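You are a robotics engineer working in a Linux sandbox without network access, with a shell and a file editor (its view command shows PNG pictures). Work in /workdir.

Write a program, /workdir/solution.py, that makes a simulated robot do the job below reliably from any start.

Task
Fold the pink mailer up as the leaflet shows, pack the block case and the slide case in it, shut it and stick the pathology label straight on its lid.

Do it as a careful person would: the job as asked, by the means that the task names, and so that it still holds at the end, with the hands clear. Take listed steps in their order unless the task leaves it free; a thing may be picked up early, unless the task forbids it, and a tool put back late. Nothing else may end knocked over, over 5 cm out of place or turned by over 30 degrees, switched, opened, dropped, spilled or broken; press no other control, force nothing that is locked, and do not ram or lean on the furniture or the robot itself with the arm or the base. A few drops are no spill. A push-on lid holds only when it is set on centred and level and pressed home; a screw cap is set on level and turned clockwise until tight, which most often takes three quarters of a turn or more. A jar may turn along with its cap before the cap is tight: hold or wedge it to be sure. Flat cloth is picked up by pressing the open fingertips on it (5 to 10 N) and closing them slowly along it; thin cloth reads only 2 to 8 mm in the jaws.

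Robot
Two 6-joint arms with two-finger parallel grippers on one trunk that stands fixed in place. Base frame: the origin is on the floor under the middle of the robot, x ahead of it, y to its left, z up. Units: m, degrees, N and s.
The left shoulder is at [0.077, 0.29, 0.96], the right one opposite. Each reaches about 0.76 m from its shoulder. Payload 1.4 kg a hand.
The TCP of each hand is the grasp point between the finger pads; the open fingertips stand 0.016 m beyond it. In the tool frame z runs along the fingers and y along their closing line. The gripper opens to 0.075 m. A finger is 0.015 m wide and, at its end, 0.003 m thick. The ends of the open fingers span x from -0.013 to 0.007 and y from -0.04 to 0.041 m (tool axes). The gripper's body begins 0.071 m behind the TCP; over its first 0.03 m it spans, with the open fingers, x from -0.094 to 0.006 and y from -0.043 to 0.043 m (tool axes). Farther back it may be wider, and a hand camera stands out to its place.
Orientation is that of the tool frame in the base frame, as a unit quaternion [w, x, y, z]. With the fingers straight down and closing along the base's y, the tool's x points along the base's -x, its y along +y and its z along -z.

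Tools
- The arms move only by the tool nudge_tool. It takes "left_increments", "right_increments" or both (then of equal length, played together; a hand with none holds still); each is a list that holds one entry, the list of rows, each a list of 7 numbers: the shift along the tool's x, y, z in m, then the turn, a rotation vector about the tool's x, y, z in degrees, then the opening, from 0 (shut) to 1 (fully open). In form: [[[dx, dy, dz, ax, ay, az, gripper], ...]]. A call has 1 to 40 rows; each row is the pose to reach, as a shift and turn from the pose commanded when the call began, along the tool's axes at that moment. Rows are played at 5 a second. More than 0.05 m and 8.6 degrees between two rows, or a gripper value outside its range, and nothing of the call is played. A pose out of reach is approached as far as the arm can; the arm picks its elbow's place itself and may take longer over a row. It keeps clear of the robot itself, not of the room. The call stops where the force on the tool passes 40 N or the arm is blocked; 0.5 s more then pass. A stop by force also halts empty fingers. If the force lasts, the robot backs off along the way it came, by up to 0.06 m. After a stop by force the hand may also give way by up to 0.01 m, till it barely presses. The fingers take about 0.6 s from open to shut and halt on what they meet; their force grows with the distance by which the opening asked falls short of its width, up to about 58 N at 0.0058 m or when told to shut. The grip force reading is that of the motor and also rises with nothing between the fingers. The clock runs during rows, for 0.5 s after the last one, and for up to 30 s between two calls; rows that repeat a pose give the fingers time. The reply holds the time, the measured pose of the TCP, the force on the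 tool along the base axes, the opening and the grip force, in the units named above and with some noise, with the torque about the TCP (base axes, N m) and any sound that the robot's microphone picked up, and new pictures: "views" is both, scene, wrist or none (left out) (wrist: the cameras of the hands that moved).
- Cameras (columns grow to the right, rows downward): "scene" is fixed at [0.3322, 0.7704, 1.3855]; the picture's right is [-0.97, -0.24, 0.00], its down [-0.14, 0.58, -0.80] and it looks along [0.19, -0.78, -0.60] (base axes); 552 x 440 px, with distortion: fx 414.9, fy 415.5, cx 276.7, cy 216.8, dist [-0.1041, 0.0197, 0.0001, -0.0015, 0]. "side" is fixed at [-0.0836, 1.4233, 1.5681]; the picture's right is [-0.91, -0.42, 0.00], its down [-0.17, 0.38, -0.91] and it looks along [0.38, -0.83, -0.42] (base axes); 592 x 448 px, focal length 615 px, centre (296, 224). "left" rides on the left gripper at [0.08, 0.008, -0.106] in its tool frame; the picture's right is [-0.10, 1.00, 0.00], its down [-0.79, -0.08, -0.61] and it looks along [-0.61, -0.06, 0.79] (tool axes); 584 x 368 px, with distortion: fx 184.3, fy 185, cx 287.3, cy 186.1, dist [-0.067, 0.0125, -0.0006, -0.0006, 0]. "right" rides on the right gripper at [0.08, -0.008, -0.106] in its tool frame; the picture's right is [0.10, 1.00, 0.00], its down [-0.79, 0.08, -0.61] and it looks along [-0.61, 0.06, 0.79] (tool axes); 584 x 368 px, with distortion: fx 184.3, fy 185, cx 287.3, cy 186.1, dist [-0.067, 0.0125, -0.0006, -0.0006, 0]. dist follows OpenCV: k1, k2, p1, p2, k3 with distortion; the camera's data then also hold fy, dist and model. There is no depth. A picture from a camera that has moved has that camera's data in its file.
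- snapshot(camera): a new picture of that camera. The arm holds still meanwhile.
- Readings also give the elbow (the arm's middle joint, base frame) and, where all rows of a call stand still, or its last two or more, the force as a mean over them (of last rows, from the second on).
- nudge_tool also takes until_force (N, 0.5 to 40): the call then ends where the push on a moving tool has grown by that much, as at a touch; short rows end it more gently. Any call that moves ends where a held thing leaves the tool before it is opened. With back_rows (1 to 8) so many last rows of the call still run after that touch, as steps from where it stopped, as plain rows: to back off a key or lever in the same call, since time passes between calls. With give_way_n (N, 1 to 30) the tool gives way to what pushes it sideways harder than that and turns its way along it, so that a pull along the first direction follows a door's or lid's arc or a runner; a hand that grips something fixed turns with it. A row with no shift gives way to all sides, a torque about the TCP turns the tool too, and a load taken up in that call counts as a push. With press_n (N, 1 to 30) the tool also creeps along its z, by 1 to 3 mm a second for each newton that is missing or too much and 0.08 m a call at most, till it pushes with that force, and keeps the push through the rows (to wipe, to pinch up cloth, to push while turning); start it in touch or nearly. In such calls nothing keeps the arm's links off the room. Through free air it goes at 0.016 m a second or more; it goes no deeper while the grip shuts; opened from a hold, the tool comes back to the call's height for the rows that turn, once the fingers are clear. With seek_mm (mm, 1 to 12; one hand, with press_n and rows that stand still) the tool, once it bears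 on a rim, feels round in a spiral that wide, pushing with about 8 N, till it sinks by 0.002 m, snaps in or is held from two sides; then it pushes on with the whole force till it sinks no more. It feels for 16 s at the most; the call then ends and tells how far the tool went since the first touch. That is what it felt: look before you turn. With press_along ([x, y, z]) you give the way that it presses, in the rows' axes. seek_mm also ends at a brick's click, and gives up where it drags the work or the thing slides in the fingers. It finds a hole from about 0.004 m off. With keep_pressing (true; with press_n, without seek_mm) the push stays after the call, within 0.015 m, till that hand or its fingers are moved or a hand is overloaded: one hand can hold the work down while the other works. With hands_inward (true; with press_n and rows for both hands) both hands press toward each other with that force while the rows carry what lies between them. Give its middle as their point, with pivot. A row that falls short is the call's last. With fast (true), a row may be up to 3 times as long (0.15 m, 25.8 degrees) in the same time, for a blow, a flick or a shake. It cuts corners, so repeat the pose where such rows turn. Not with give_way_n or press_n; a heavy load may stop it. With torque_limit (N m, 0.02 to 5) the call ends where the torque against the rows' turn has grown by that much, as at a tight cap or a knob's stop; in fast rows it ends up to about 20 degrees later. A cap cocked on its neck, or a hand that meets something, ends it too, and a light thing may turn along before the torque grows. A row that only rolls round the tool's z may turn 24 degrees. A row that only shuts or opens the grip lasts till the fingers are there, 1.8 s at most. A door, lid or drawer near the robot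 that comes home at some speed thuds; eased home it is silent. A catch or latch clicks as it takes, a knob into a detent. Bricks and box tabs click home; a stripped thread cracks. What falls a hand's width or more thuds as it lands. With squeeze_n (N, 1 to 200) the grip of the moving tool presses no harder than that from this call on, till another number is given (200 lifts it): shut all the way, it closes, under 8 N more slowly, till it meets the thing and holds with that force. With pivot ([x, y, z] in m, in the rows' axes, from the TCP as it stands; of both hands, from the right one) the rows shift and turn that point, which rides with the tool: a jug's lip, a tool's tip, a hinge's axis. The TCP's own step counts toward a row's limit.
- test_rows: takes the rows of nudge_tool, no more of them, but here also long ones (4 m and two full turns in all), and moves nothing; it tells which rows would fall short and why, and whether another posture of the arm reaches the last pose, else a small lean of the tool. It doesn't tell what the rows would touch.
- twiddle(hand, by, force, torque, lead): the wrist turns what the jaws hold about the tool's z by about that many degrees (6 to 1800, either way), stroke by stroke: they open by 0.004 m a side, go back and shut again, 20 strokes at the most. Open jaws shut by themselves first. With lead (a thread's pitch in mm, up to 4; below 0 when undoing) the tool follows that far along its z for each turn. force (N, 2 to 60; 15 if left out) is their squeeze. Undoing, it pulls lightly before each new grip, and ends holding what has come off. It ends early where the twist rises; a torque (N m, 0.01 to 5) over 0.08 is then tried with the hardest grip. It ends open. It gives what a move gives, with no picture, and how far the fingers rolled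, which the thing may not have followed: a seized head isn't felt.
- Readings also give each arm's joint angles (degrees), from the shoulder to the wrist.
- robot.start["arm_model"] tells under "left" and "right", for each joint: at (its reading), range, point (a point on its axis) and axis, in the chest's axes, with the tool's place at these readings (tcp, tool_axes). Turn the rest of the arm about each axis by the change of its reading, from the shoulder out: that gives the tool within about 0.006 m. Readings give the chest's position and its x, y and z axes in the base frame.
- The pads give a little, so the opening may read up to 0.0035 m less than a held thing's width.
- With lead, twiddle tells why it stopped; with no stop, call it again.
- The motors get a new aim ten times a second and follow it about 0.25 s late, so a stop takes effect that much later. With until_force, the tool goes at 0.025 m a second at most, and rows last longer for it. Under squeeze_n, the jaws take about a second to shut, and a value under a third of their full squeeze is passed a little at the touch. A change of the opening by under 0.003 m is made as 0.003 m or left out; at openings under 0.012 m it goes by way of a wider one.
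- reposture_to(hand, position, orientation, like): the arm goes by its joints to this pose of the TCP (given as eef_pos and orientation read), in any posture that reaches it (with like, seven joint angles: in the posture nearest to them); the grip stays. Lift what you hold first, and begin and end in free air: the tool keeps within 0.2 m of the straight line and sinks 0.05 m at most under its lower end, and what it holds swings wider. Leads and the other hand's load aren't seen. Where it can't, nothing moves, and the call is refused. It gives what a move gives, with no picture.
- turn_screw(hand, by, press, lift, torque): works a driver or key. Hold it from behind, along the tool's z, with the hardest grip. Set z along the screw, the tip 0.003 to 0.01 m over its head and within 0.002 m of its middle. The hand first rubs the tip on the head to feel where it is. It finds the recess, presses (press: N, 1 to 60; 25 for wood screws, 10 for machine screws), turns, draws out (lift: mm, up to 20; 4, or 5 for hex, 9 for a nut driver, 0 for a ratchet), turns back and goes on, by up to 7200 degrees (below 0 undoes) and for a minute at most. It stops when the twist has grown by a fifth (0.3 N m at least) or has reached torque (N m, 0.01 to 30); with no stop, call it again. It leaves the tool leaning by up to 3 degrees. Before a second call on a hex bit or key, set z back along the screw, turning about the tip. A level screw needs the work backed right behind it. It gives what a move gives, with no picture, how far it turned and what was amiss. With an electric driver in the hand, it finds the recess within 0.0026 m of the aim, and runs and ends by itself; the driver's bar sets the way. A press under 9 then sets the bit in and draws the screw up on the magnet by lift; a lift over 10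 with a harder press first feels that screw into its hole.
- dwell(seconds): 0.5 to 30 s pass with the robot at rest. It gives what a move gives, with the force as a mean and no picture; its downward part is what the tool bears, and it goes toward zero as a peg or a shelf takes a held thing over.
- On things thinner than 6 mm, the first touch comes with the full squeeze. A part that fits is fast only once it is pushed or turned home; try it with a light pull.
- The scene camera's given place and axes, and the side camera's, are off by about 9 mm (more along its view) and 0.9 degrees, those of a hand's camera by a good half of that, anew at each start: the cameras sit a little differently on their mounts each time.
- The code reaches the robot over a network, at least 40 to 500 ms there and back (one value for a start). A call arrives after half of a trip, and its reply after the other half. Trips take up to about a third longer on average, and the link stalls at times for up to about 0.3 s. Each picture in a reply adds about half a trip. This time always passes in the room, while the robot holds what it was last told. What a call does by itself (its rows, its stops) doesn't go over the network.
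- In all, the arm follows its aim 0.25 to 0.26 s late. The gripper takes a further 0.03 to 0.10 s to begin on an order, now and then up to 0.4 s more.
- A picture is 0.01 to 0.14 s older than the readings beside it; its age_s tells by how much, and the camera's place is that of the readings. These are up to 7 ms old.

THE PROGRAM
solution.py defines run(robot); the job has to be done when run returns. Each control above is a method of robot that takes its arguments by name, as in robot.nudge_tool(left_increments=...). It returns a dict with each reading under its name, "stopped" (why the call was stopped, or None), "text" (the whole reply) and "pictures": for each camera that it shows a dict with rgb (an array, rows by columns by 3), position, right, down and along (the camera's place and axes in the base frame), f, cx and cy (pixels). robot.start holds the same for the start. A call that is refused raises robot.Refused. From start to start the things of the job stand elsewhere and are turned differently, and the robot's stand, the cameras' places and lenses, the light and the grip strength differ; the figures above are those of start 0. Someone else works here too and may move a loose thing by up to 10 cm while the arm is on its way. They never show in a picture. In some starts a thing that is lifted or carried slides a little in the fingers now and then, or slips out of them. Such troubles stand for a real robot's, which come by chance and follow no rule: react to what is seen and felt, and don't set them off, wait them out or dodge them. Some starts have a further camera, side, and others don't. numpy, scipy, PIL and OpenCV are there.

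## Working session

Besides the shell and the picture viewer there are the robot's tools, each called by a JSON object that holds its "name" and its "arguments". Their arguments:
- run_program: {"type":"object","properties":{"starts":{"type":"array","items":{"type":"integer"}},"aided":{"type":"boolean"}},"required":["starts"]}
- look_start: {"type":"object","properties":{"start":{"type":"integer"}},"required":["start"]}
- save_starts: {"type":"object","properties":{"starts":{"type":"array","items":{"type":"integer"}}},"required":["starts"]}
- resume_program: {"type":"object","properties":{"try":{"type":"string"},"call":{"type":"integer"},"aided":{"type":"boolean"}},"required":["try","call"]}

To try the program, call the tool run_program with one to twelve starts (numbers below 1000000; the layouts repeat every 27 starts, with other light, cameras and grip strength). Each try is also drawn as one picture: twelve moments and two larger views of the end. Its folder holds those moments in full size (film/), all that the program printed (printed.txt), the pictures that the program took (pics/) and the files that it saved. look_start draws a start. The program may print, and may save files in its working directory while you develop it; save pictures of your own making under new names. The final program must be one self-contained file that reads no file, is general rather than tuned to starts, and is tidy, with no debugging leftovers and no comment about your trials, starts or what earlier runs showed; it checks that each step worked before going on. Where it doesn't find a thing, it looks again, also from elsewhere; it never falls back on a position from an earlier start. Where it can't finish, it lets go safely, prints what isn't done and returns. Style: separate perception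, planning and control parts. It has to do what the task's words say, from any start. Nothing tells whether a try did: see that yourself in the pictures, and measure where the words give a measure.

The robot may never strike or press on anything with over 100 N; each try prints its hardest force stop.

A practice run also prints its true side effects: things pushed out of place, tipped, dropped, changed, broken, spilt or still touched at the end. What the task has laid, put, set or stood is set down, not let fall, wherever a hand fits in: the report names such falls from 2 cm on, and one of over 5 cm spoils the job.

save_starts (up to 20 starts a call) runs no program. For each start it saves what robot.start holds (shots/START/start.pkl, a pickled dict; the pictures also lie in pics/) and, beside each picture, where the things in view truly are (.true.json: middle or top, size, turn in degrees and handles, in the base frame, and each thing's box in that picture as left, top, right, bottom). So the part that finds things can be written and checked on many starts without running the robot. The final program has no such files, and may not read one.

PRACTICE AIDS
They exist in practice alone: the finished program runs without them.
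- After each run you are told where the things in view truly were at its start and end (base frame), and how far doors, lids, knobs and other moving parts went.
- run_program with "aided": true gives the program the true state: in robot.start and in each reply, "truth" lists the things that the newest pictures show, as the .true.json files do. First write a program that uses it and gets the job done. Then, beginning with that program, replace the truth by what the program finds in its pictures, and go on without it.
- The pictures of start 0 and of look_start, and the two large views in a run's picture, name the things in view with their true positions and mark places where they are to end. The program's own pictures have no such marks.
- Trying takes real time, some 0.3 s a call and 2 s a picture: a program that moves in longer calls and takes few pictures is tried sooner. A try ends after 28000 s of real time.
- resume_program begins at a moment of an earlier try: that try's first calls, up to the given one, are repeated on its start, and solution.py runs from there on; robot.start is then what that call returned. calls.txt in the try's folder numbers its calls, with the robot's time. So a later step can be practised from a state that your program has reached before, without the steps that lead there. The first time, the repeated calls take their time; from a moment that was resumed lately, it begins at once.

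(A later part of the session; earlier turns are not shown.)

```bash
cd /workdir && cat src/d_see.py
```

```text
# ----------------------------------------------------------------------------------------------
# Perception
# ----------------------------------------------------------------------------------------------

CANVAS = np.array([640, 400])
CONTRAST = np.array([[1 / 3, 1.5, 0], [1 / 3, -1.5, -1], [1 / 3, 0, 1]], np.float32)
TABLE_COLOUR = np.array([172, 186, 176])
OFFSET_SPREAD = np.array([0.6, 0.6, 0.8, 2.5, 2.5, 2.5])
MOUNT_SPREAD = np.array([4, 4, 4, 0.35, 0.35, 0.35])
JOINT_SLACK = np.array([0.08, 0.1, 0.1, 0.15, 0.15, 0.15])

# A flat piece of a thing: its pose, its shape and which of its edge points can be told in a picture.
Face = namedtuple('Face', 'frame sheet shown')
# Points of a thing's edges (by face, and in that face's frame) and where a picture shows them.
Edges = namedtuple('Edges', 'faces points pixels normals weights')


def ramp(values, low, high):
    return np.clip((values - low) / (high - low), 0, 1)


def tints(rgb):
    """Brightness, and how much redder and bluer than green."""
    red, green, blue = np.moveaxis(rgb, -1, 0)
    return rgb.mean(-1), (red - green) / (red + green + 10), (blue - green) / (blue + green + 10)


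def pink(rgb):
    _, red, blue = tints(rgb)
    return ramp(red, 0.05, 0.1) * ramp(blue, -0.2, -0.1)


def yellow(rgb):
    _, red, blue = tints(rgb)
    return ramp(red, -0.04, 0.02) * ramp(blue, -0.15, -0.35)


def green(rgb):
    _, red, blue = tints(rgb)
    return ramp(red, -0.12, -0.3) * ramp(blue, -0.05, -0.15)


def white(rgb):
    brightness, red, blue = tints(rgb)
    return ramp(brightness, 90, 130) * ramp(red, 0.1, 0.06) * ramp(red, -0.1, -0.06) * ramp(blue, -0.2, -0.1)


def table_top(rgb):
    brightness, red, blue = tints(rgb)
    return (brightness > 80) & (-0.08 < red) & (red + blue < -0.032) & (-0.08 < blue) & (blue < 0) & (red < -0.012)


CASE_COLOURS = {'block case': yellow, 'slide case': green}


class Sheet:
    """A polygon with points along its edges and all over it."""

    def __init__(self, outline, thickness=0.0):
        self.thickness, self.low = thickness, outline.min(0)
        self.mask = np.zeros(np.ceil(2 * np.ptp(outline, axis=0)[::-1]).astype(int), np.uint8)
        cv2.fillPoly(self.mask, [np.round(2 * (outline - self.low)).astype(np.int32)], 1)
        points, normals = [], []
        for start, end in zip(outline, np.roll(outline, -1, 0)):
            count = int(np.linalg.norm(end - start) / 4)
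            points += list(np.linspace(start, end, count + 1)[1:-1])
            normals += [unit((end - start)[::-1] * (1, -1))] * max(count - 1, 0)
        self.points, self.normals = np.array(points), np.array(normals)
        self.normals[outline_distance(outline, self.points + 0.2 * self.normals) < 0] *= -1
        spots = self.low + np.ptp(outline, axis=0) * np.random.default_rng(0).random((self.mask.size // 400, 2))
        self.spots = spots[self.covers(spots)]

    def covers(self, spots):
        cells = np.floor(2 * (spots - self.low))
        within = (cells >= 0).all(1) & (cells < self.mask.shape[::-1]).all(1)
        within[within] = self.mask[tuple(cells[within].astype(int).T[::-1])]
        return within


def rectangle(length, width):
    return Sheet(np.array([(-1, -1), (1, -1), (1, 1), (-1, 1)]) * (length, width) / 2)


SHEETS = {name: Sheet(panel.outline, CARD) for name, panel in PANELS.items()}
CREASE_POINTS = {name: {crease: SHEETS[PANELS[crease].parent if crease == name else crease].covers(
    sheet.points + sheet.normals) for crease in CREASES if name in (crease, PANELS[crease].parent)}
    for name, sheet in SHEETS.items()}
CASE_SHEETS = {name: [rectangle(*size[:2]), rectangle(size[0], size[2]), rectangle(size[2], size[1])]
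               for name, size in CASES.items()}
LABEL_SHEET = rectangle(*LABEL)


def mailer_faces(mailer, skip=()):
    """A crease shows only where it is folded, and less exactly than a cut edge."""
    faces = []
    for name, frame in mailer.frames().items():
        shown = np.full(len(SHEETS[name].points), float(name not in skip))
        for crease, points in CREASE_POINTS[name].items():
            shown[points] *= 0.4 * (abs(mailer.angles[crease]) > 35)
        faces.append(Face(frame, SHEETS[name], shown))
    return faces


def case_faces(name, place):
    (length, width, height), (top, side, end) = CASES[name], CASE_SHEETS[name]
    parts = [(pose(position=height * Z), top)]
    for sign in (-1, 1):
        parts += [(pose(turn(X, 90), (0, sign * width / 2, height / 2)), side),
                  (pose(turn(Y, 90), (sign * length / 2, 0, height / 2)), end)]
    return [Face(place @ frame, sheet, np.ones(len(sheet.points))) for frame, sheet in parts]


def label_faces(place):
    return [Face(place, LABEL_SHEET, np.ones(len(LABEL_SHEET.points)))]


def first_hits(faces, eye, rays):
    """After how many of its lengths each ray meets a face."""
    nearest = np.full(len(rays), np.inf)
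    for frame, sheet, _ in faces:
        start, directions = (eye - frame[:3, 3]) @ frame[:3, :3], rays @ frame[:3, :3]
        along = (sheet.thickness / 2 - start[2]) / (directions[:, 2] + 1e-12)
        met = (along > 0) & (along < nearest) & sheet.covers(start[:2] + along[:, None] * directions[:, :2])
        nearest[met] = along[met]
    return nearest


def camera_pose(data):
    return pose(Rotation.from_matrix(np.column_stack([data['right'], data['down'], data['along']])).as_matrix(),
                np.multiply(data['position'], 1000))


class Camera:
    """A hand's camera: its lens, its colour cast and its place on the hand."""

    def __init__(self, arm, reply):
        data = reply['pictures'][arm.hand]
        self.arm, self.focal = arm, data['f']
        self.given = inverse(read_tool(reply, arm.hand)) @ camera_pose(data)
        self.error = np.zeros(6)
        lens = np.array([[data['f'], 0, data['cx'] - 0.5], [0, data.get('fy', data['f']), data['cy'] - 0.5], [0, 0, 1]])
        plain = np.array([[self.focal, 0, CANVAS[0] / 2], [0, self.focal, CANVAS[1] / 2], [0, 0, 1]])
        self.maps = cv2.initUndistortRectifyMap(lens, np.array(data.get('dist', np.zeros(5)), float), None, plain,
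                                                tuple(map(int, CANVAS)), cv2.CV_32FC1)
        self.outside = self.straighten(np.ones(data['rgb'].shape[:2])) < 0.99
        self.gains = None

    def balanced(self, rgb, eye):
        """A picture freed of the cast that the table shows in the camera's first picture."""
        if self.gains is None:
            pixels = self.project(eye, np.array(list(product(range(300, 700, 8), range(-350, 400, 8), [TABLE]))))
            colours = rgb[tuple(pixels[((pixels >= 0) & (pixels < CANVAS)).all(1)].astype(int).T[::-1])]
            colours = colours[colours.mean(1) > 0.75 * np.percentile(colours.mean(1), 90)]
            red = tints(colours)[1]
            self.gains = np.float32(TABLE_COLOUR / np.median(colours[red < np.percentile(red, 10) + 0.05], 0))
        return rgb * self.gains

    def straighten(self, image):
        return cv2.remap(np.asarray(image, np.float32), *self.maps, cv2.INTER_LINEAR)

    def project(self, eye, points):
        """Pixels of points, for a pose of the camera. Points behind it land far outside the picture."""
        local = (points - eye[:3, 3]) @ eye[:3, :3]
        return np.where(local[..., 2:] > 10, self.focal * local[..., :2] / np.maximum(local[..., 2:], 10) + CANVAS / 2, -999)


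class Picture:
    """A picture without distortion or colour cast, and the arm's posture in which it was taken."""

    def __init__(self, camera, data, arms):
        arm = camera.arm
        self.camera, self.hand = camera, arm.hand
        self.joints = solve(arm.hand, camera_pose(data) @ inverse(camera.given))
        self.slack = JOINT_SLACK + 0.3 * abs(yielding(arm.hand, self.joints, arm.force))
        self.jitter = np.zeros(6)
        self.rgb = camera.balanced(cv2.GaussianBlur(camera.straighten(data['rgb']), (0, 0), 0.6), self.eye())
        self.soft = cv2.GaussianBlur(self.rgb, (0, 0), 1.2)
        points = np.vstack([apply(each.tool, hand_cloud(each.width)) for each in arms.values()])
        depths = (points - self.eye()[:3, 3]) @ self.eye()[:3, 2]
        hands = np.zeros(CANVAS[::-1], np.uint8)
        for pixel, depth in zip(camera.project(self.eye(), points).astype(int), depths):
            if depth > 30:
                cv2.circle(hands, tuple(map(int, pixel)), int(camera.focal * 16 / depth), 1, -1)
        brightness, red, blue = tints(self.soft)
        hands &= (brightness < 110) & (abs(red) < 0.085) & (abs(blue) < 0.06)
        hands = cv2.morphologyEx(hands, cv2.MORPH_OPEN, np.ones((3, 3)))
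        self.blocked = cv2.dilate(hands | camera.outside, np.ones((7, 7)), borderValue=1).astype(np.float32)

    def eye(self, jitter=None, offsets=None, error=None):
        """The camera's true pose, as far as it is known."""
        camera = self.camera
        joints = self.joints + (self.jitter if jitter is None else jitter)
        joints = joints + (camera.arm.offsets if offsets is None else offsets)
        return forward(self.hand, joints) @ camera.given @ from_twist(camera.error if error is None else error)

    def sample(self, image, pixels, border=0):
        flat = np.reshape(pixels, (len(pixels), -1, 2)).astype(np.float32)
        values = cv2.remap(image, flat, None, cv2.INTER_LINEAR, borderValue=border)
        return values.reshape(*pixels.shape[:-1], *image.shape[2:])

    def expected_edges(self, faces):
        """The edge points of a thing that nothing hides, and which of them lie on its outline."""
        eye, parts = self.eye(), []
        for index, (frame, sheet, shown) in enumerate(faces):
            local = apply(inverse(frame), eye[:3, 3])
            points = np.c_[sheet.points, np.full(len(shown), sheet.thickness * (local[2] > 0))]
            facing = ramp(abs(unit(local - points)[:, 2]), 0.08, 0.25)
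            outward = np.c_[sheet.normals, np.zeros(len(shown))] @ frame[:3, :3].T
            parts.append((np.full(len(shown), index), points, apply(frame, points), outward,
                          np.cross(frame[:3, 2], outward), shown * facing))
        indices, points, places, outward, along, weights = map(np.concatenate, zip(*parts))
        pixels = self.camera.project(eye, places)
        along = self.camera.project(eye, places + along) - pixels
        normals = unit(along[:, ::-1] * (1, -1))
        normals *= np.sign(((self.camera.project(eye, places + outward) - pixels) * normals).sum(1))[:, None]
        weights = weights * np.minimum(np.linalg.norm(along, axis=1), 1)
        rays = places - outward - eye[:3, 3]
        seen = (weights > 0) & (self.sample(self.blocked, pixels, 1) < 0.5)
        seen[seen] = (1 - first_hits(faces, eye[:3, 3], rays[seen])) * np.linalg.norm(rays[seen], axis=1) < 2.5
        outermost = np.isinf(self.depths(faces, (pixels + 5 * normals)[seen]))
        return Edges(indices[seen], points[seen], pixels[seen], normals[seen], weights[seen]), outermost

    def depths(self, faces, pixels):
        """How far ahead of the camera a thing is at some pixels."""
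        eye = self.eye()
        rays = np.c_[(pixels - CANVAS / 2) / self.camera.focal, np.ones(len(pixels))]
        return first_hits(faces, eye[:3, 3], rays @ eye[:3, :3].T)

    def find_edges(self, faces, colour, radius):
        """Move each expected edge point to the best step nearby that has the thing's colour on its inner side.

        Returns the edges and how well each is borne out."""
        edges, outermost = self.expected_edges(faces)
        if not len(edges.faces):
            return edges, edges.weights
        offsets = np.arange(-radius - 2.5, radius + 2.6, 0.5)
        lines = edges.pixels[:, None] + offsets[:, None] * edges.normals[:, None]
        along = edges.normals[:, None, ::-1] * (1.5, -1.5)
        profiles = sum(self.sample(self.rgb, lines + side * along) for side in (-1, 0, 1)) / 3
        steps = np.linalg.norm((profiles[:, 6:-2] - profiles[:, 2:-6]) @ CONTRAST, axis=2)
        before, step, after = steps[:, :-2], steps[:, 1:-1], steps[:, 2:]
        coloured, offsets = colour(profiles), offsets[5:-5]
        support = (ramp(step / (profiles[:, 1:-9].mean(2) + 20), 0.025, 0.12) * (step >= before) * (step > after)
                   * coloured[:, 1:-9] * (1 - 0.9 * outermost[:, None] * coloured[:, 10:])
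                   * (1 - self.sample(self.blocked, lines, 1)[:, 5:-5]))
        merit = support * np.exp(-0.7 * (offsets / radius) ** 2) * step ** 0.15
        best = np.arange(len(merit)), merit.argmax(1)
        shift = offsets[best[1]] + np.clip(((after - before) / (8 * step - 4 * (before + after) + 1e-6))[best], -0.3, 0.3)
        return edges._replace(pixels=edges.pixels + shift[:, None] * edges.normals), support[best]

    def misses(self, edges, faces, eye):
        """By how many pixels a thing's edges miss those found."""
        frames = np.array([face.frame for face in faces])[edges.faces]
        places = np.einsum('nij,nj->ni', frames[:, :3, :3], edges.points) + frames[:, :3, 3]
        return ((self.camera.project(eye, places) - edges.pixels) * edges.normals).sum(1)

    def agreement(self, faces, colour):
        """A score of how well a thing's edges and outline fit the picture."""
        edges, support = self.find_edges(faces, colour, 1.5)
        pixels = 5 * np.argwhere(self.blocked[::5, ::5] < 0.5)[:, ::-1]
        columns, rows = pixels[np.isfinite(self.depths(faces, pixels))].T
        return edges.weights @ (support - 0.45) + 0.5 * (colour(self.soft[rows, columns]) - 0.5).sum()


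def descend(misses, weights, values, spread, scale, steps=2):
    """Robust least squares, with each value held toward zero by its spread. Returns values and doubts."""
    for _ in range(steps):
        errors = misses(values)
        slopes = np.array([misses(values + 0.01 * row) - errors for row in np.eye(len(values))]).T / 0.01
        change = np.zeros(len(values))
        for _ in range(4):
            trust = weights / (1 + ((errors + slopes @ change) / scale) ** 2)
            information = slopes.T @ (slopes * trust[:, None]) + np.diag(spread ** -2.0)
            change = -np.linalg.solve(information, slopes.T @ (trust * errors) + values / spread ** 2)
        values = values + change
    return values, np.sqrt(np.diag(np.linalg.inv(information)))


Fit = namedtuple('Fit', 'values doubts support edges')


def fit(pictures, make, spread, colour, radii, slack=0.0):
    """Fit a thing's edges to pictures. make gives its faces for some values near zero."""
    count = len(spread)
    spread = np.r_[spread, np.ravel([picture.slack + slack for picture in pictures])]
    values = np.r_[np.zeros(count), np.ravel([picture.jitter for picture in pictures])]

    def misses(values):
        faces, jitters = make(values[:count]), values[count:].reshape(-1, 6)
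        return np.concatenate([picture.misses(each, faces, picture.eye(jitter))
                               for picture, each, jitter in zip(pictures, edges, jitters)])

    for radius in radii:
        faces = make(values[:count])
        edges, supports = zip(*(picture.find_edges(faces, colour, radius) for picture in pictures))
        expected = sum(each.weights.sum() for each in edges)
        edges = [each._replace(weights=each.weights * support) for each, support in zip(edges, supports)]
        weights = np.concatenate([each.weights for each in edges])
        values, doubts = descend(misses, weights, values, spread, 0.3 + radius / 5, 1)
        for picture, jitter in zip(pictures, values[count:].reshape(-1, 6)):
            picture.jitter = jitter
    return Fit(values[:count], doubts[:count], weights @ (abs(misses(values)) < 1.2) / (expected + 10), edges)


def locate(pictures, colour, points, signs, xs, ys, yaws, z):
    """The flat pose at which the points with a plus have a colour and those with a minus have not.

    Returns it, and the share by which they do so."""
    places = np.array(list(product(xs, ys, [z])), np.float32)
    scores = np.zeros((len(yaws), len(places)))
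    for picture in pictures:
        eye = picture.eye().astype(np.float32)
        image = (2 * cv2.GaussianBlur(colour(picture.soft), (0, 0), 1.5) - 1) * (1 - picture.blocked)
        for score, yaw in zip(scores, yaws):
            turned = (points @ turn(Z, yaw).T).astype(np.float32)
            score += picture.sample(image, picture.camera.project(eye, places[:, None] + turned)) @ signs
    row, column = np.unravel_index(scores.argmax(), scores.shape)
    return flat_pose(*places[column, :2], yaws[row], z), scores.max() / abs(signs).sum() / len(pictures)


def face_points(faces, count):
    """So many points spread over some faces."""
    points = np.vstack([apply(frame, np.pad(sheet.spots, ((0, 0), (0, 1)))) for frame, sheet, _ in faces])
    return points[np.linspace(0, len(points) - 1, count).astype(int)]


def around(middle, reach, step):
    return middle + np.arange(-reach, reach + step / 2, step)


def moved(place, values):
    """A pose shifted by the first three values, then turned about the vertical by the fourth."""
    return pose(turn(Z, values[3]) @ place[:3, :3], place[:3, 3] + values[:3])


def find_mailer(pictures, mailer, reach, swing):
    """Search roughly for the mailer, within a distance and a turn of where it was."""
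    points = face_points(mailer_faces(Mailer(pose(), mailer.angles)), 400)
    for step, turn_step in ((reach / 14, swing / 15 + 2), (reach / 60, swing / 60 + 0.5)):
        x, y, z = mailer.place[:3, 3]
        place, share = locate(pictures, pink, points, np.ones(len(points)), around(x, reach, step), around(y, reach, step),
                              around(yaw_of(mailer.place), swing, turn_step), z)
        mailer, reach, swing = Mailer(place, mailer.angles), 2 * step, turn_step
    return mailer


class Eyes(dict):
    """Both cameras, and what is learnt about the arms from their pictures."""

    def __init__(self, arms):
        super().__init__({hand: Camera(arms[hand], arms.robot.start) for hand in HANDS})
        self.arms = arms
        self.series = []

    def take(self, *hands):
        return [Picture(self[hand], self.arms.robot.snapshot(camera=hand)['pictures'][hand], self.arms) for hand in hands]

    def calibrate(self, pictures, mailer):
        """Learn the joints' offsets and the cameras' seats from one more series of pictures of the
        resting blank. Returns the blank, or None if the pictures contradict each other."""
        sightings, places = [], []
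        for picture in pictures:
            seen = find_mailer([picture], mailer, 56, 12)
            result = fit([picture], lambda values: mailer_faces(Mailer(moved(seen.place, values))),
                         (20, 20, 1, 5), pink, (24, 18, 14, 10, 7, 4, 3, 2), OFFSET_SPREAD)
            print('     sighting %s %.2f n%d' % (picture.hand, result.support, result.edges[0].weights.sum()), moved(seen.place, result.values)[:2, 3], picture.jitter)
            if result.support > 0.55:
                sightings.append((picture, result.edges[0]))
                places.append(moved(seen.place, result.values))
        if {picture.hand for picture, _ in sightings} != set(HANDS):
            return None
        series = self.series + [(places[0], sightings)]
        shots = [(index, *shot) for index, (_, sightings) in enumerate(series) for shot in sightings]
        spread = np.r_[np.tile(np.r_[OFFSET_SPREAD, MOUNT_SPREAD], 2), 2, np.tile((100, 100, 30), len(series)),
                       np.ravel([picture.slack for _, picture, _ in shots])]

        def unpack(values):
            arms, rise, blanks, jitters = np.split(values, (24, 25, 25 + 3 * len(series)))
            return (dict(zip(HANDS, arms.reshape(2, 2, 6))), jitters.reshape(-1, 6), [
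                flat_pose(*place[:2, 3] + shift[:2], yaw_of(place) + shift[2], TABLE + rise[0])
                for (place, _), shift in zip(series, blanks.reshape(-1, 3))])

        def misses(values):
            arms, jitters, blanks = unpack(values)
            return np.concatenate([
                picture.misses(edges, [Face(blanks[index], None, None)] * len(PANELS), picture.eye(jitter, *arms[picture.hand]))
                for (index, picture, edges), jitter in zip(shots, jitters)])

        values, weights = np.zeros(len(spread)), np.concatenate([edges.weights for _, _, edges in shots])
        for scale in (50, 3, 0.7):
            values, self.doubts = descend(misses, weights, values, spread, scale)
        arms, jitters, blanks = unpack(values)
        self.strain = abs(jitters / JOINT_SLACK).max(1)
        if abs(jitters / JOINT_SLACK).max() > 6:
            return None
        self.series = series
        for hand, camera in self.items():
            camera.arm.offsets, camera.error = arms[hand]
        for (_, picture, _), jitter in zip(shots, jitters):
            picture.jitter = jitter
        return Mailer(blanks[-1])
```

```bash
cd /workdir && cat src/e_plan.py
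```

```text
# ----------------------------------------------------------------------------------------------
# Planning
# ----------------------------------------------------------------------------------------------

UPRIGHT = np.array([[0, -1, 0], [-1, 0, 0], [0, 0, -1.0]])
PARK = {hand: pose(DOWN, (310, -340 * SIDES[hand], 930)) for hand in HANDS}
FLAT_HELD = ('floor', 'left outer', 'right outer')
SHANK = np.tile(FINGER_CLOUD[:, 2] < 2, 2)
LIFT_TILT = 12
LIFT_GAP = 42.0
CREASE_MOMENT = 1.45
NO_LOAD = np.zeros((0, 3))

# A moment of some work: the hand's place, the mailer's shape and the panels that are touched.
Scene = namedtuple('Scene', 'way mailer touched')


def aim(back=0.0, right=0.0, spin=0.0):
    """A tool rotation in the mailer's frame: fingers down and closing along x, then spun about
    the vertical, then pointed toward the lid and toward the right by so many degrees."""
    return turn(Y, -right) @ turn(X, back) @ turn(Z, spin) @ UPRIGHT


def reaching(rotation, point, with_point=TIP):
    """The tool's pose that brings a point of the tool to a point in space."""
    return pose(rotation, point - rotation @ with_point)


def backed_off(tool, distance):
    return shifted(tool, -distance * tool[:3, 2])


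def finger_point(rotation, facing, gap, depth=0.0):
    """The point of the tool, so far up the fingers, that meets a flap first when moved a given way.

    With open jaws it lies on the trailing finger's pad, with shut jaws on the leading side."""
    z = TIP[2] - depth
    back, thickness = np.interp(z, FINGER_Z, FINGER_BACK), np.interp(z, FINGER_Z, FINGER_THICKNESS)
    along, across = facing @ rotation[:, :2]
    y = -np.sign(across) * gap / 2 if gap else np.clip(20 * across, -thickness, thickness)
    return np.array([np.clip(TIP[0] + 40 * along, back, 7), y, z])


def block_cloud(size):
    """Points all over a block that stands on the origin."""
    steps = [np.linspace(-half, half, int(half / 4) + 2) for half in np.divide(size, 2)]
    return np.array(list(product(*steps))) + (0, 0, size[2] / 2)


def crease_moment(name):
    """The moment in N mm that it takes to fold a crease."""
    _, _, (x, y, _), outline = PANELS[name]
    return CREASE_MOMENT * np.ptp(outline @ (y, -x))


def rest_angle(angle):
    """Where a crease comes to rest after a short fold to an angle."""
    return 0.55 * (angle - 11)


class Swing:
    """The way of a finger that folds a flap about its crease from behind."""

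    def __init__(self, mailer, name, spot, rotation, gap=0.0, anchor=None, sway=0.0):
        parent, hinge, outward, _ = PANELS[name]
        frame = mailer.frames()[parent]
        self.mailer, self.name, self.gap, self.sway = mailer, name, gap, sway
        self.rotation = mailer.place[:3, :3] @ rotation
        self.outward, self.up = frame[:3, :3] @ outward, frame[:3, 2]
        self.length = (np.r_[spot, 0] - hinge) @ outward
        self.foot = apply(frame, (*spot, 0)) - self.length * self.outward
        self.moment = crease_moment(name)
        line = outward if anchor is None else np.r_[np.subtract(spot, anchor), 0]
        self.skew = frame[:3, :3] @ (line / (line @ outward) - outward)

    def tool(self, out, up, depth=0.0, facing=None):
        point = finger_point(self.rotation, -self.outward if facing is None else facing, self.gap, depth)
        return reaching(self.rotation, self.foot + out * self.outward + up * self.up, point)

    def tip(self, tool):
        """How far out from the crease, and how high, the fingertip stands."""
        offset = apply(tool, finger_point(self.rotation, -self.outward, self.gap)) - self.foot
        return offset @ self.outward, offset @ self.up

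    def bearing(self, tool):
        out, up = self.tip(tool)
        return np.degrees(np.arctan2(up, out))

    def way(self, angle, radius=None, depth=0.0, inward=0.0, load=1.0, step=7.0):
        """The finger, so far up from its tip, behind the flap: folding it and pushing toward the crease."""
        radius = radius or self.length
        along = cos(angle) * self.outward + sin(angle) * self.up
        across = cos(angle) * self.up - sin(angle) * self.outward
        tool = self.tool(radius * cos(angle) + HALF_CARD * sin(angle),
                         HALF_CARD + radius * sin(angle) + (min(load, 1) * self.sway - HALF_CARD) * cos(angle),
                         depth, None if self.gap else across)
        return Way(tool, self.gap, load * self.moment / radius * across - inward * (along + self.skew), step)

    def rolling(self, angle, depth, **options):
        """Like way, but so that nothing slides: the flap's edge rests so far up the finger
        until the flap has passed the finger's slope, and from there on the tip pushes."""
        slope = np.degrees(np.arctan2(-self.rotation[:, 2] @ self.up, -self.rotation[:, 2] @ self.outward))
        if angle < slope:
            return self.way(angle, depth=depth, inward=2 * (1 - angle / slope), **options)
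        hinge = np.cross(self.outward, self.up)
        slant = self.rotation[:, 2] @ hinge
        way = self.way(angle, self.length - depth * np.sqrt(1 - slant ** 2), **options)
        return way._replace(tool=shifted(way.tool, depth * slant * hinge))

    def scene(self, way, angle):
        return Scene(way, self.mailer.folded({self.name: angle}), (self.name,))


class Stance:
    """A hand's pose, with what is needed to judge the room around it."""

    def __init__(self, hand, tool, gap=0.0, force=NO_FORCE, load=NO_LOAD):
        self.hand, self.tool, self.gap, self.force = hand, tool, gap, force
        self.joint_room = joint_room(hand, tool)
        if self.joint_room < -6:
            return
        joints = solve(hand, tool)
        self.command = forward(hand, joints + yielding(hand, joints, force)) if force.any() else tool
        self.joint_room = min(self.joint_room, joint_room(hand, self.command))
        self.cloud = apply(tool, np.vstack([hand_cloud(gap), load]))
        self.centres = arm_spheres(hand, tool)[:13]

    def room_beside(self, other):
        if min(self.joint_room, other.joint_room) < -6:
            return -50.0
        room = arms_apart({self.hand: self.command, other.hand: other.command})
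        room = max(room - 36, (room - 5) / 5)
        if apart(self.tool, other.tool)[0] > 450:
            return room
        for first, second in ((self, other), (other, self)):
            tree = cKDTree(first.cloud)
            room = min(room, (tree.query(second.centres)[0] - RADII[:13]).min())
        return min(room, tree.query(self.cloud, distance_upper_bound=60)[0].min() - 8, 50)


class Planner:
    """Judges poses and finds ways through free air."""

    def __init__(self, arms):
        self.arms = arms
        self.obstacles = []

    def stance(self, hand):
        arm = self.arms[hand]
        return Stance(hand, arm.goal, arm.gap, arm.force)

    def room(self, stance, mailer, other=None, touching=None):
        """The least room around a hand, in mm. The fingers may touch the panels named."""
        if stance.joint_room < -6:
            self.why = 'reach'
            return stance.joint_room - 20
        cloud, fingers = stance.cloud, 2 * len(FINGER_CLOUD)
        rooms = [3 * stance.joint_room, off_trunk(stance.hand, stance.command),
                 mailer.distance(stance.centres[-7:]) - 20]
        if touching is None:
            rooms += [cloud[:, 2].min() - mailer.place[2, 3], mailer.distance(cloud)]
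        else:
            rooms += [cloud[fingers:, 2].min() - mailer.place[2, 3], mailer.distance(cloud[fingers:]),
                      2 * mailer.distance(cloud[:fingers][SHANK], touching) + 3]
        for place, half_size in self.obstacles:
            rooms.append((abs(apply(inverse(place), cloud)) - half_size).max(1).min())
        rooms.append(stance.room_beside(other or self.stance(OTHER[stance.hand])))
        self.why = np.round(rooms)
        return min(rooms)

    def choose(self, options, trial, enough=14):
        """The first option with room enough in all that trial yields for it, else the roomiest."""
        best = (-np.inf, None)
        for option in options:
            least = np.inf
            for index, room in enumerate(trial(*option)):
                if room < least: why = index, self.why
                least = min(least, room)
                if least <= best[0]:
                    break
            else:
                best = (least, option, why)
            if os.environ.get('WHY'): print('      ', [o for o in option if not hasattr(o, 'tool')], why)
            if best[0] >= enough:
                break
        print('   choose %.0f' % best[0], [o for o in best[1] if not hasattr(o, 'tool')], best[2])
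        if best[0] < 0:
            raise Failure('there is no room for the hands')
        return best[1]

    def joint_line(self, hand, start, end):
        first, last = solve(hand, start), solve(hand, end)
        count = int(max(apart(start, end)[0] / 35, abs(last - first).max() / 6.5)) + 1
        return [forward(hand, first + (last - first) * (step + 1) / count) for step in range(count)]

    def route(self, hand, goal, gap, mailer, load=NO_LOAD):
        """Ways from where the hand is to a goal, around whatever stands between."""
        arm = self.arms[hand]
        if joint_room(hand, goal) < -6:
            raise Failure(f'a place is out of the {hand} arm\'s reach')
        wide = max(gap, arm.gap, arm.width)

        def raised(tool, rise):
            for back in (0, 30, 60, 100):
                above = shifted(tool, rise * Z + back * unit((shoulder(hand) - tool[:3, 3]) * (1, 1, 0)))
                if joint_room(hand, above) > 0:
                    return [above]
            return []

        detours = [[]] + [raised(arm.goal, first) + middle + raised(goal, second)
                          for middle in ([], [PARK[hand]])
                          for first, second in ((40, 40), (0, 90), (90, 0), (90, 90), (160, 160))]
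        other = self.stance(OTHER[hand])

        def room_at(tool):
            return self.room(Stance(hand, tool, wide, load=load), mailer, other)

        enough = min(14, room_at(arm.goal) - 1, room_at(goal) - 1)
        best = (-np.inf, None)
        for detour in detours:
            stops = [arm.goal, *detour, goal]
            tools = [tool for a, b in zip(stops, stops[1:]) for tool in self.joint_line(hand, a, b)]
            room = min(map(room_at, tools))
            if room > best[0]:
                best = (room, tools)
            if room >= enough:
                break
        if best[0] < min(enough, 2):
            raise Failure(f'no free way for the {hand} hand')
        return [Way(tool, gap, NO_FORCE, rows=1) for tool in best[1]]
```

```bash
cd /workdir && sed -n 1,290p src/f_job.py
```

```text
# ----------------------------------------------------------------------------------------------
# The job
# ----------------------------------------------------------------------------------------------


class Job:
    def __init__(self, robot):
        self.arms = Arms(robot)
        self.planner = Planner(self.arms)
        self.mailer = None

    def assume(self, **angles):
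        if 'FAKE' in globals(): self.arms.robot.angles.update({k.replace('_',' '):v for k,v in angles.items()}); self.look()

    def look(self):
        self.mailer = self.arms.robot.mailer()

    def turned(self, rotation):
        return self.mailer.place[:3, :3] @ rotation

    def travel(self, hand, goal, gap, then=(), load=NO_LOAD):
        self.arms.move(**{hand: self.planner.route(hand, goal, gap, self.mailer, load) + [*then]})

    def park(self, hand):
        self.travel(hand, PARK[hand], self.arms[hand].gap)

    def fit_beside(self, hand, holders, touching, works):
        """An option of the other hand's work, and a stance for this hand, that leave each other room.

        works gives the scenes of that work for each of its options."""
        stances = {option: [Stance(OTHER[hand], *scene.way[:3]) for scene in scenes]
                   for option, scenes in works.items()}

        def trial(option, holder):
            for worker, (_, mailer, touched) in zip(stances[option], works[option]):
                yield self.planner.room(worker, mailer, holder, touched)
                yield self.planner.room(holder, mailer, worker, touching)

        option, holder = self.planner.choose(product(works, holders), trial)
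        worker = self.planner.stance(OTHER[hand])
        above = Stance(hand, shifted(holder.tool, 40 * Z))
        if not worker.force.any() and min(holder.room_beside(worker), above.room_beside(worker)) < 20:
            self.park(OTHER[hand])
        return option, holder

    def hold_down(self, hand, spots, force, works, backs=(0, 15, -15), touching=FLAT_HELD):
        """Press the mailer on the table with shut fingers. Returns an option of works that leaves room."""
        sign, arm = SIDES[hand], self.arms[hand]
        holders = [Stance(hand, reaching(self.turned(aim(back, -sign * inward, sign * spin)),
                                         apply(self.mailer.place, (*spot, CARD)[:3])), 0.0, -force * Z)
                   for spot, back, inward, spin in product(spots, backs, (30, 42, 18, 52), (0, 45, 90))]
        option, holder = self.fit_beside(hand, holders, touching, works)
        if arm.force.any():
            if max(apart(arm.goal, holder.tool)) < 8:
                self.arms.move(**{hand: [Way(force=holder.force, rows=2)]})
                return option
            self.let_up(hand)
        self.travel(hand, shifted(holder.tool, 18 * Z), 0.0,
                    then=[Way(holder.tool, step=7), Way(force=holder.force, rows=3)])
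        return option

    def hold_rim(self, hand, works):
        """Press the box on the table by a side wall's top, with the rubber edge of the inner finger."""
        sign, gap = SIDES[hand], 24.0
        holders = [Stance(hand, reaching(self.turned(aim(back, -sign * inward)), apply(self.mailer.place, (78.5 * sign, y, RIM)),
                                         (6, sign * gap / 2, 16)), gap, -26 * Z)
                   for y, back, inward in product((-25, -10), (10, 20), (30, 38, 24))]
        touching = [f'{hand} {part}' for part in ('outer', 'top', 'inner', 'front ear', 'back ear', 'wing')]
        option, holder = self.fit_beside(hand, holders, touching, works)
        self.travel(hand, backed_off(holder.tool, 25), gap, then=[Way(shifted(holder.tool, 5 * Z), step=7)])
        self.arms.settle(hand)
        self.arms.move(**{hand: [Way(shifted(holder.tool, -3 * Z), rows=3)]}); show(self, 'rim', hand)
        self.arms.move(**{hand: [Way(holder.tool, force=holder.force, rows=5)]}); show(self, 'rim', hand)
        return option

    def hold_wall(self, hand, works):
        """Hold the box by its front wall. Returns an option of works that leaves room."""
        sign, arm = SIDES[hand], self.arms[hand]
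        holders = [self.planner.stance(hand)] if arm.force.any() else [
            Stance(hand, self.pinch_way(self.mailer, 'front', (x * sign, -104), aim(0, -sign * inward, spin * sign)).tool,
                   0.0, -14 * Z) for x, inward, spin in product((42, 52), (30, 42, 18), (90, -90))]
        option, holder = self.fit_beside(hand, holders, ('front',), works)
        if not arm.force.any():
            self.travel(hand, shifted(holder.tool, 40 * Z), 26.0, then=[Way(holder.tool, step=10)])
            self.arms.settle(hand)
            self.arms.move(**{hand: [Way(gap=0.0, rows=1), Way(rows=1), Way(force=holder.force, rows=2)]})
            show(self, 'holding', hand)
        return option

    def let_up(self, hand):
        self.arms.move(hold=0, **{hand: [Way(force=NO_FORCE, rows=2), Way(shifted(self.arms[hand].goal, 25 * Z))]})

    def slide(self, target, spots, force=4.0):
        """Drag the flat blank under the shut fingers of both hands."""
        start = self.mailer.place

        def tools(share):
            place = blend(start, target, share)
            return {hand: reaching(turn(Z, -90) @ aim(20, -SIDES[hand] * 20), apply(place, (*spots[hand], CARD)))
                    for hand in HANDS}

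        for hand, tool in tools(0).items():
            self.travel(hand, shifted(tool, 25 * Z), 0.0)
        self.arms.move(**{hand: [Way(tool, step=7), Way(force=-force * Z, rows=2)] for hand, tool in tools(0).items()})
        show(self, 'pressed', *HANDS)
        count = int(max(apart(tools(0)[hand], tools(1)[hand])[0] for hand in HANDS) / 8) + 2
        paths = {hand: [] for hand in HANDS}
        for step in range(count):
            before, after = tools(step / count), tools((step + 1) / count)
            for hand in HANDS:
                drag = 0.6 * unit(after[hand][:3, 3] - before[hand][:3, 3])
                paths[hand].append(Way(after[hand], force=force * (drag - Z), rows=1))
        self.arms.move(**paths)
        show(self, 'slid', *HANDS)
        self.arms.move(**{hand: [Way(self.arms[hand].tool, force=-force * Z, rows=1), Way(force=NO_FORCE, rows=2),
                                 Way(shifted(self.arms[hand].tool, 30 * Z))] for hand in HANDS})

    def catch(self, hand, swing, push, angle):
        """Take a flat flap's edge on a finger's pad, from the table, and bend the flap up."""
        arm, length, line = self.arms[hand], swing.length, swing.outward + swing.skew
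        self.travel(hand, swing.tool(length + 6, 18), swing.gap, then=[
            Way(swing.tool(length + 6, 5), step=8), Way(swing.tool(length + 6, 0), force=-3 * Z, rows=3)])
        table = swing.tip(arm.tool)[1]
        swing.foot = swing.foot + table * Z
        self.arms.move(**{hand: [Way(swing.tool(length, 0), force=-3 * Z - 2 * line, rows=3),
                                 Way(force=-3 * Z - push * line, rows=3)]})
        edge = swing.tip(arm.tool)[0]
        self.arms.move(**{hand: [swing.way(1, inward=push, load=0.3)._replace(rows=3),
                                 swing.way(6, inward=push)._replace(rows=3), swing.way(22, inward=push, step=4),
                                 swing.way((22 + angle) / 2, inward=push), swing.way(angle, inward=push)]})
        out, up = swing.tip(arm.tool)
        print('   catch', swing.name, 'table %.1f edge %.1f r %.1f a %.1f' % (table, edge - length, np.hypot(out, up) - length, np.degrees(np.arctan2(up, out))))
        rest = rest_angle(angle)
        return [swing.way((angle + rest) / 2, inward=push / 2, load=0.5), swing.way(rest, load=0),
                Way(swing.tool(length + 6, length * sin(rest) + 2), step=9)]

    def take_deeper(self, swing, angle, depth):
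        """Ways from beside a flap that has sprung back to behind it, so far up the finger."""
        rest = rest_angle(angle)
        behind = swing.rolling(rest, depth, load=0.3)
        return [Way(shifted(behind.tool, 9 * swing.outward), step=9), behind, swing.rolling(rest + 18, depth)]

    def rise(self, hand, ways, height=30):
        """Play some ways and leave upward."""
        last = [self.arms[hand].goal, *(way.tool for way in ways if way.tool is not None)][-1]
        self.arms.move(hold=0, **{hand: [*ways, Way(shifted(last, height * Z), force=NO_FORCE)]})

    def pinch_way(self, mailer, name, spot, rotation, force=NO_FORCE, step=8):
        return Way(reaching(self.turned(rotation), mailer.point(name, *spot), PAD), 0.0, force, step)

    def raise_front(self, hand='left'):
        """Bend a front ear up so that a finger gets under it, raise the front wall there, and
        straighten the ear again, since it would jam on the side wall."""
        sign, name = SIDES[hand], f'{hand} front ear'
        ear = Swing(self.mailer, name, (128.3 * sign, -76), aim(0, -sign * LIFT_TILT), LIFT_GAP, (-25 * sign, -40))
        wall = Swing(self.mailer, 'front', (103 * sign, -111.5), aim(15, 0, 90 * sign), 70.0, (60 * sign, 22))
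        pinches = [self.pinch_way(self.mailer.folded({'front': 88, name: angle}), name, (107 * sign, -101),
                                  aim(0, 0, sign * (90 + angle))) for angle in (10, -28)]
        self.hold_down(OTHER[hand], [(-25 * sign, 24)], 30, {None: [
            ear.scene(ear.way(0, inward=6), 0), wall.scene(wall.way(0, inward=6), 0), wall.scene(wall.rolling(80, 16), 80)]})
        self.rise(hand, self.catch(hand, ear, 6, 44), 25)
        peek(self, hand); show(self, 'ear', hand)
        ways = self.catch(hand, wall, 5.5, 56)
        self.arms.move(**{hand: [*ways, *self.take_deeper(wall, 56, 16), wall.rolling(62, 16), wall.rolling(80, 16),
                                 pinches[0]._replace(gap=8.0, force=self.turned(3 * Y), rows=6)]})
        peek(self, hand); show(self, 'around', hand)
        self.arms.move(**{hand: [Way(gap=0.0, force=NO_FORCE, rows=2), Way(rows=1), pinches[1]]})
        peek(self, hand); show(self, 'rolled', hand)
        self.rise(hand, [Way(shifted(pinches[1].tool, self.turned(-15 * Y)), 45.0, rows=3)], 40)
        peek(self, hand); show(self, 'free', hand)

    def bend(self, hand, swing, depth, angle, end, stride=22):
        """Follow a fold's arc, pushing the harder the more the finger lags. Returns the angle reached."""
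        arm, load = self.arms[hand], 1.0
        for _ in range(int((end - angle) / stride) + 3):
            target = min(angle + stride, end)
            self.arms.move(hold=0, **{hand: [swing.rolling(a, depth, load=load) for a in ((angle + target) / 2, target)]})
            lag = wrap(swing.bearing(arm.goal) - swing.bearing(arm.tool))
            angle, load = target - lag, np.clip(load + 0.02 * lag, 0.7, 2.6)
            print('   bend %.0f: %.0f r %.0f load %.1f ' % (target, angle, np.hypot(*swing.tip(arm.tool)), load), end=''); show(self, '', hand)
            if angle > end - 4:
                break
        return angle

    def push_over(self, hand, swings, hold, depth, angle, seconds):
        """Fold a raised flap so far beyond square that it springs back to about square."""
        start = self.mailer.angles[swings[0].name]
        swing = hold(works={swing: [swing.scene(swing.rolling(a, depth), a) for a in (angle, 100, start)]
                            for swing in swings})
        behind = shifted(swing.rolling(start, depth).tool, 12 * swing.outward)
        self.travel(hand, backed_off(behind, depth + 15), 0.0, then=[
            Way(behind, step=10), swing.rolling(start, depth, load=0.3), swing.rolling(start + 15, depth)])
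        self.bend(hand, swing, depth, start + 15, angle)
        peek(self, hand); show(self, 'folded', *HANDS)
        self.arms.wait(seconds)
        back = [swing.rolling(a, depth, step=10, load=load) for a, load in ((135, 0.6), (105, 0.2), (76, 0))]
        self.arms.move(**{hand: back + [Way(backed_off(back[-1].tool, 35))]})
        peek(self, hand); show(self, 'released', hand)

    def set_front(self, hand='left'):
        sign = SIDES[hand]
        swings = [Swing(self.mailer, 'front', (60 * sign, -114.5), aim(back, -10 * sign, 90 * sign)) for back in (15, 5)]
        self.push_over(hand, swings, partial(self.hold_down, OTHER[hand], [(-25 * sign, 24)], 30), 15, 150, 6)

    def set_front_ear(self, hand):
        """Pinch an ear of the standing front wall and turn it in, far enough for it to stay square."""
        sign, name, wall = SIDES[hand], f'{hand} front ear', 86

        def scene(angle, spin=None, gap=0.0):
            mailer = self.mailer.folded({'front': wall, name: angle})
            rotation = aim(90 - wall, 0, sign * ((angle if spin is None else spin) - 90))
            way = self.pinch_way(mailer, name, (110 * sign, -99), rotation)
            return Scene(way._replace(gap=gap), mailer, (name, 'front'))

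        start = self.mailer.angles[name]
        spin, = self.hold_down(OTHER[hand], [(-25 * sign, 24), (-50 * sign, 24)], 16, {
            (spin,): [scene(start, spin, 36), scene(90), scene(160)] for spin in (30, 40, 50)})
        around = scene(start, spin, 38).way
        self.travel(hand, backed_off(around.tool, 35), around.gap, then=[
            around, *(scene(start + share * (spin - start), spin, 17 * (1 - share)).way._replace(rows=2)
                      for share in (0, 0.5, 1)), Way(rows=1)])
        peek(self, hand); show(self, 'gripped', hand)
        self.arms.move(**{hand: [scene(angle).way for angle in np.linspace(spin, 162, 10)[1:]]})
        peek(self, hand); show(self, 'folded', hand)
        self.arms.wait(5)
        ways = [scene(angle).way for angle in np.linspace(162, 92, 6)[1:]]
        self.rise(hand, [*ways, Way(gap=22.0, rows=1), Way(rows=1)], 35)
        peek(self, hand); show(self, 'free', hand)

    def start_back_ear(self, hand):
        sign = SIDES[hand]
        swing = Swing(self.mailer, f'{hand} back ear', (128.3 * sign, 76), aim(0, -sign * LIFT_TILT), LIFT_GAP, (-25 * sign, 40))
        self.hold_down(OTHER[hand], [(-25 * sign, 24), (-50 * sign, 24)], 24, {None: [swing.scene(swing.way(0, inward=6), 0)]})
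        self.rise(hand, self.catch(hand, swing, 6, 52), 20)
        peek(self, hand); show(self, 'free', hand)

    def set_back_ear(self, hand):
        """Fold an ear of the lying back wall over, far enough for it to stay square."""
        sign = SIDES[hand]
        swings = [Swing(self.mailer, f'{hand} back ear', (128.3 * sign, 80), aim(back, -sign * 15)) for back in (15, 30)]
        self.push_over(hand, swings, partial(self.hold_down, OTHER[hand], [(-25 * sign, 24), (-50 * sign, 24)], 20), 13, 166, 3)

    def start_side(self, hand):
        """Bend a side wall up from the table, far enough for a finger to get behind it later."""
        sign = SIDES[hand]
        swing = Swing(self.mailer, f'{hand} outer', (215 * sign, -25), aim(0, -sign * LIFT_TILT), LIFT_GAP, (-25 * sign, 10))
        if hand == 'right':
            self.hold_down(OTHER[hand], [(-25 * sign, 24), (-50 * sign, 24)], 20, {None: [swing.scene(swing.way(0, inward=5), 0)]})
        self.rise(hand, self.catch(hand, swing, 4.5, 44))
        peek(self, hand); show(self, 'free', hand)

    def raise_back(self, hand='left'):
        """Pinch a back ear and turn the back wall up by it, as far as the wrist allows.

        Returns whether the wall stands; the hand then keeps hold of it."""
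        sign, name = SIDES[hand], f'{hand} back ear'
        start, ear = self.mailer.angles['back'], self.mailer.angles[name]

        def scene(wall, lean, gap=0.0):
            swung = np.interp(wall, (start, start + 30), (ear, 76)) if start > 15 else ear
            mailer = self.mailer.folded({'back': wall, name: swung})
            rotation = turn(X, wall) @ aim(lean - start, sign * (swung - 90))
            force = -np.interp(wall, (0, 50, 85), (3, 7, 11)) * Z
            way = self.pinch_way(mailer, name, (113 * sign, 91), rotation, NO_FORCE if gap else force)
            return Scene(way._replace(gap=gap), mailer, (name,))

        def trial(lean, end):
            for way, mailer, touched in (scene(start, lean, 30), scene(end, lean)):
                yield self.planner.room(Stance(hand, *way[:3]), mailer, None, touched)

        if not self.arms[OTHER[hand]].force.any():
            self.hold_down(OTHER[hand], [(-102 * sign, 10)], 24, {None: [scene(86, start - 30)]}, (15, 25))
        lean, end = self.planner.choose(
            [(lean, min(86, start + 64 - lean)) for lean in (-14, -8, -3, 2, 8, 14, 20)], trial, enough=11)
        around, arm = scene(start, lean, 30).way, self.arms[hand]
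        if arm.gap == 30:
            self.arms.move(**{hand: [around]})
        else:
            self.travel(hand, shifted(around.tool, self.turned((0, -30, 35))), around.gap, then=[around])
        self.arms.settle(hand)
        self.arms.move(**{hand: [Way(gap=0.0, rows=1), Way(rows=1)]})
        peek(self, hand); show(self, 'gripped', hand)
        self.arms.move(**{hand: [scene(wall, lean).way for wall in np.linspace(start, end, 9)]})
        peek(self, hand); show(self, 'raised', hand)
        if end < 86:
            self.arms.wait(3)
            self.arms.move(**{hand: [*(scene(wall, lean).way for wall in np.linspace(end, rest_angle(end), 4)),
                                     Way(force=NO_FORCE, rows=1), Way(gap=30.0, rows=1), Way(rows=1)]})
            peek(self, hand); show(self, 'let go', hand)
        return end >= 86
```

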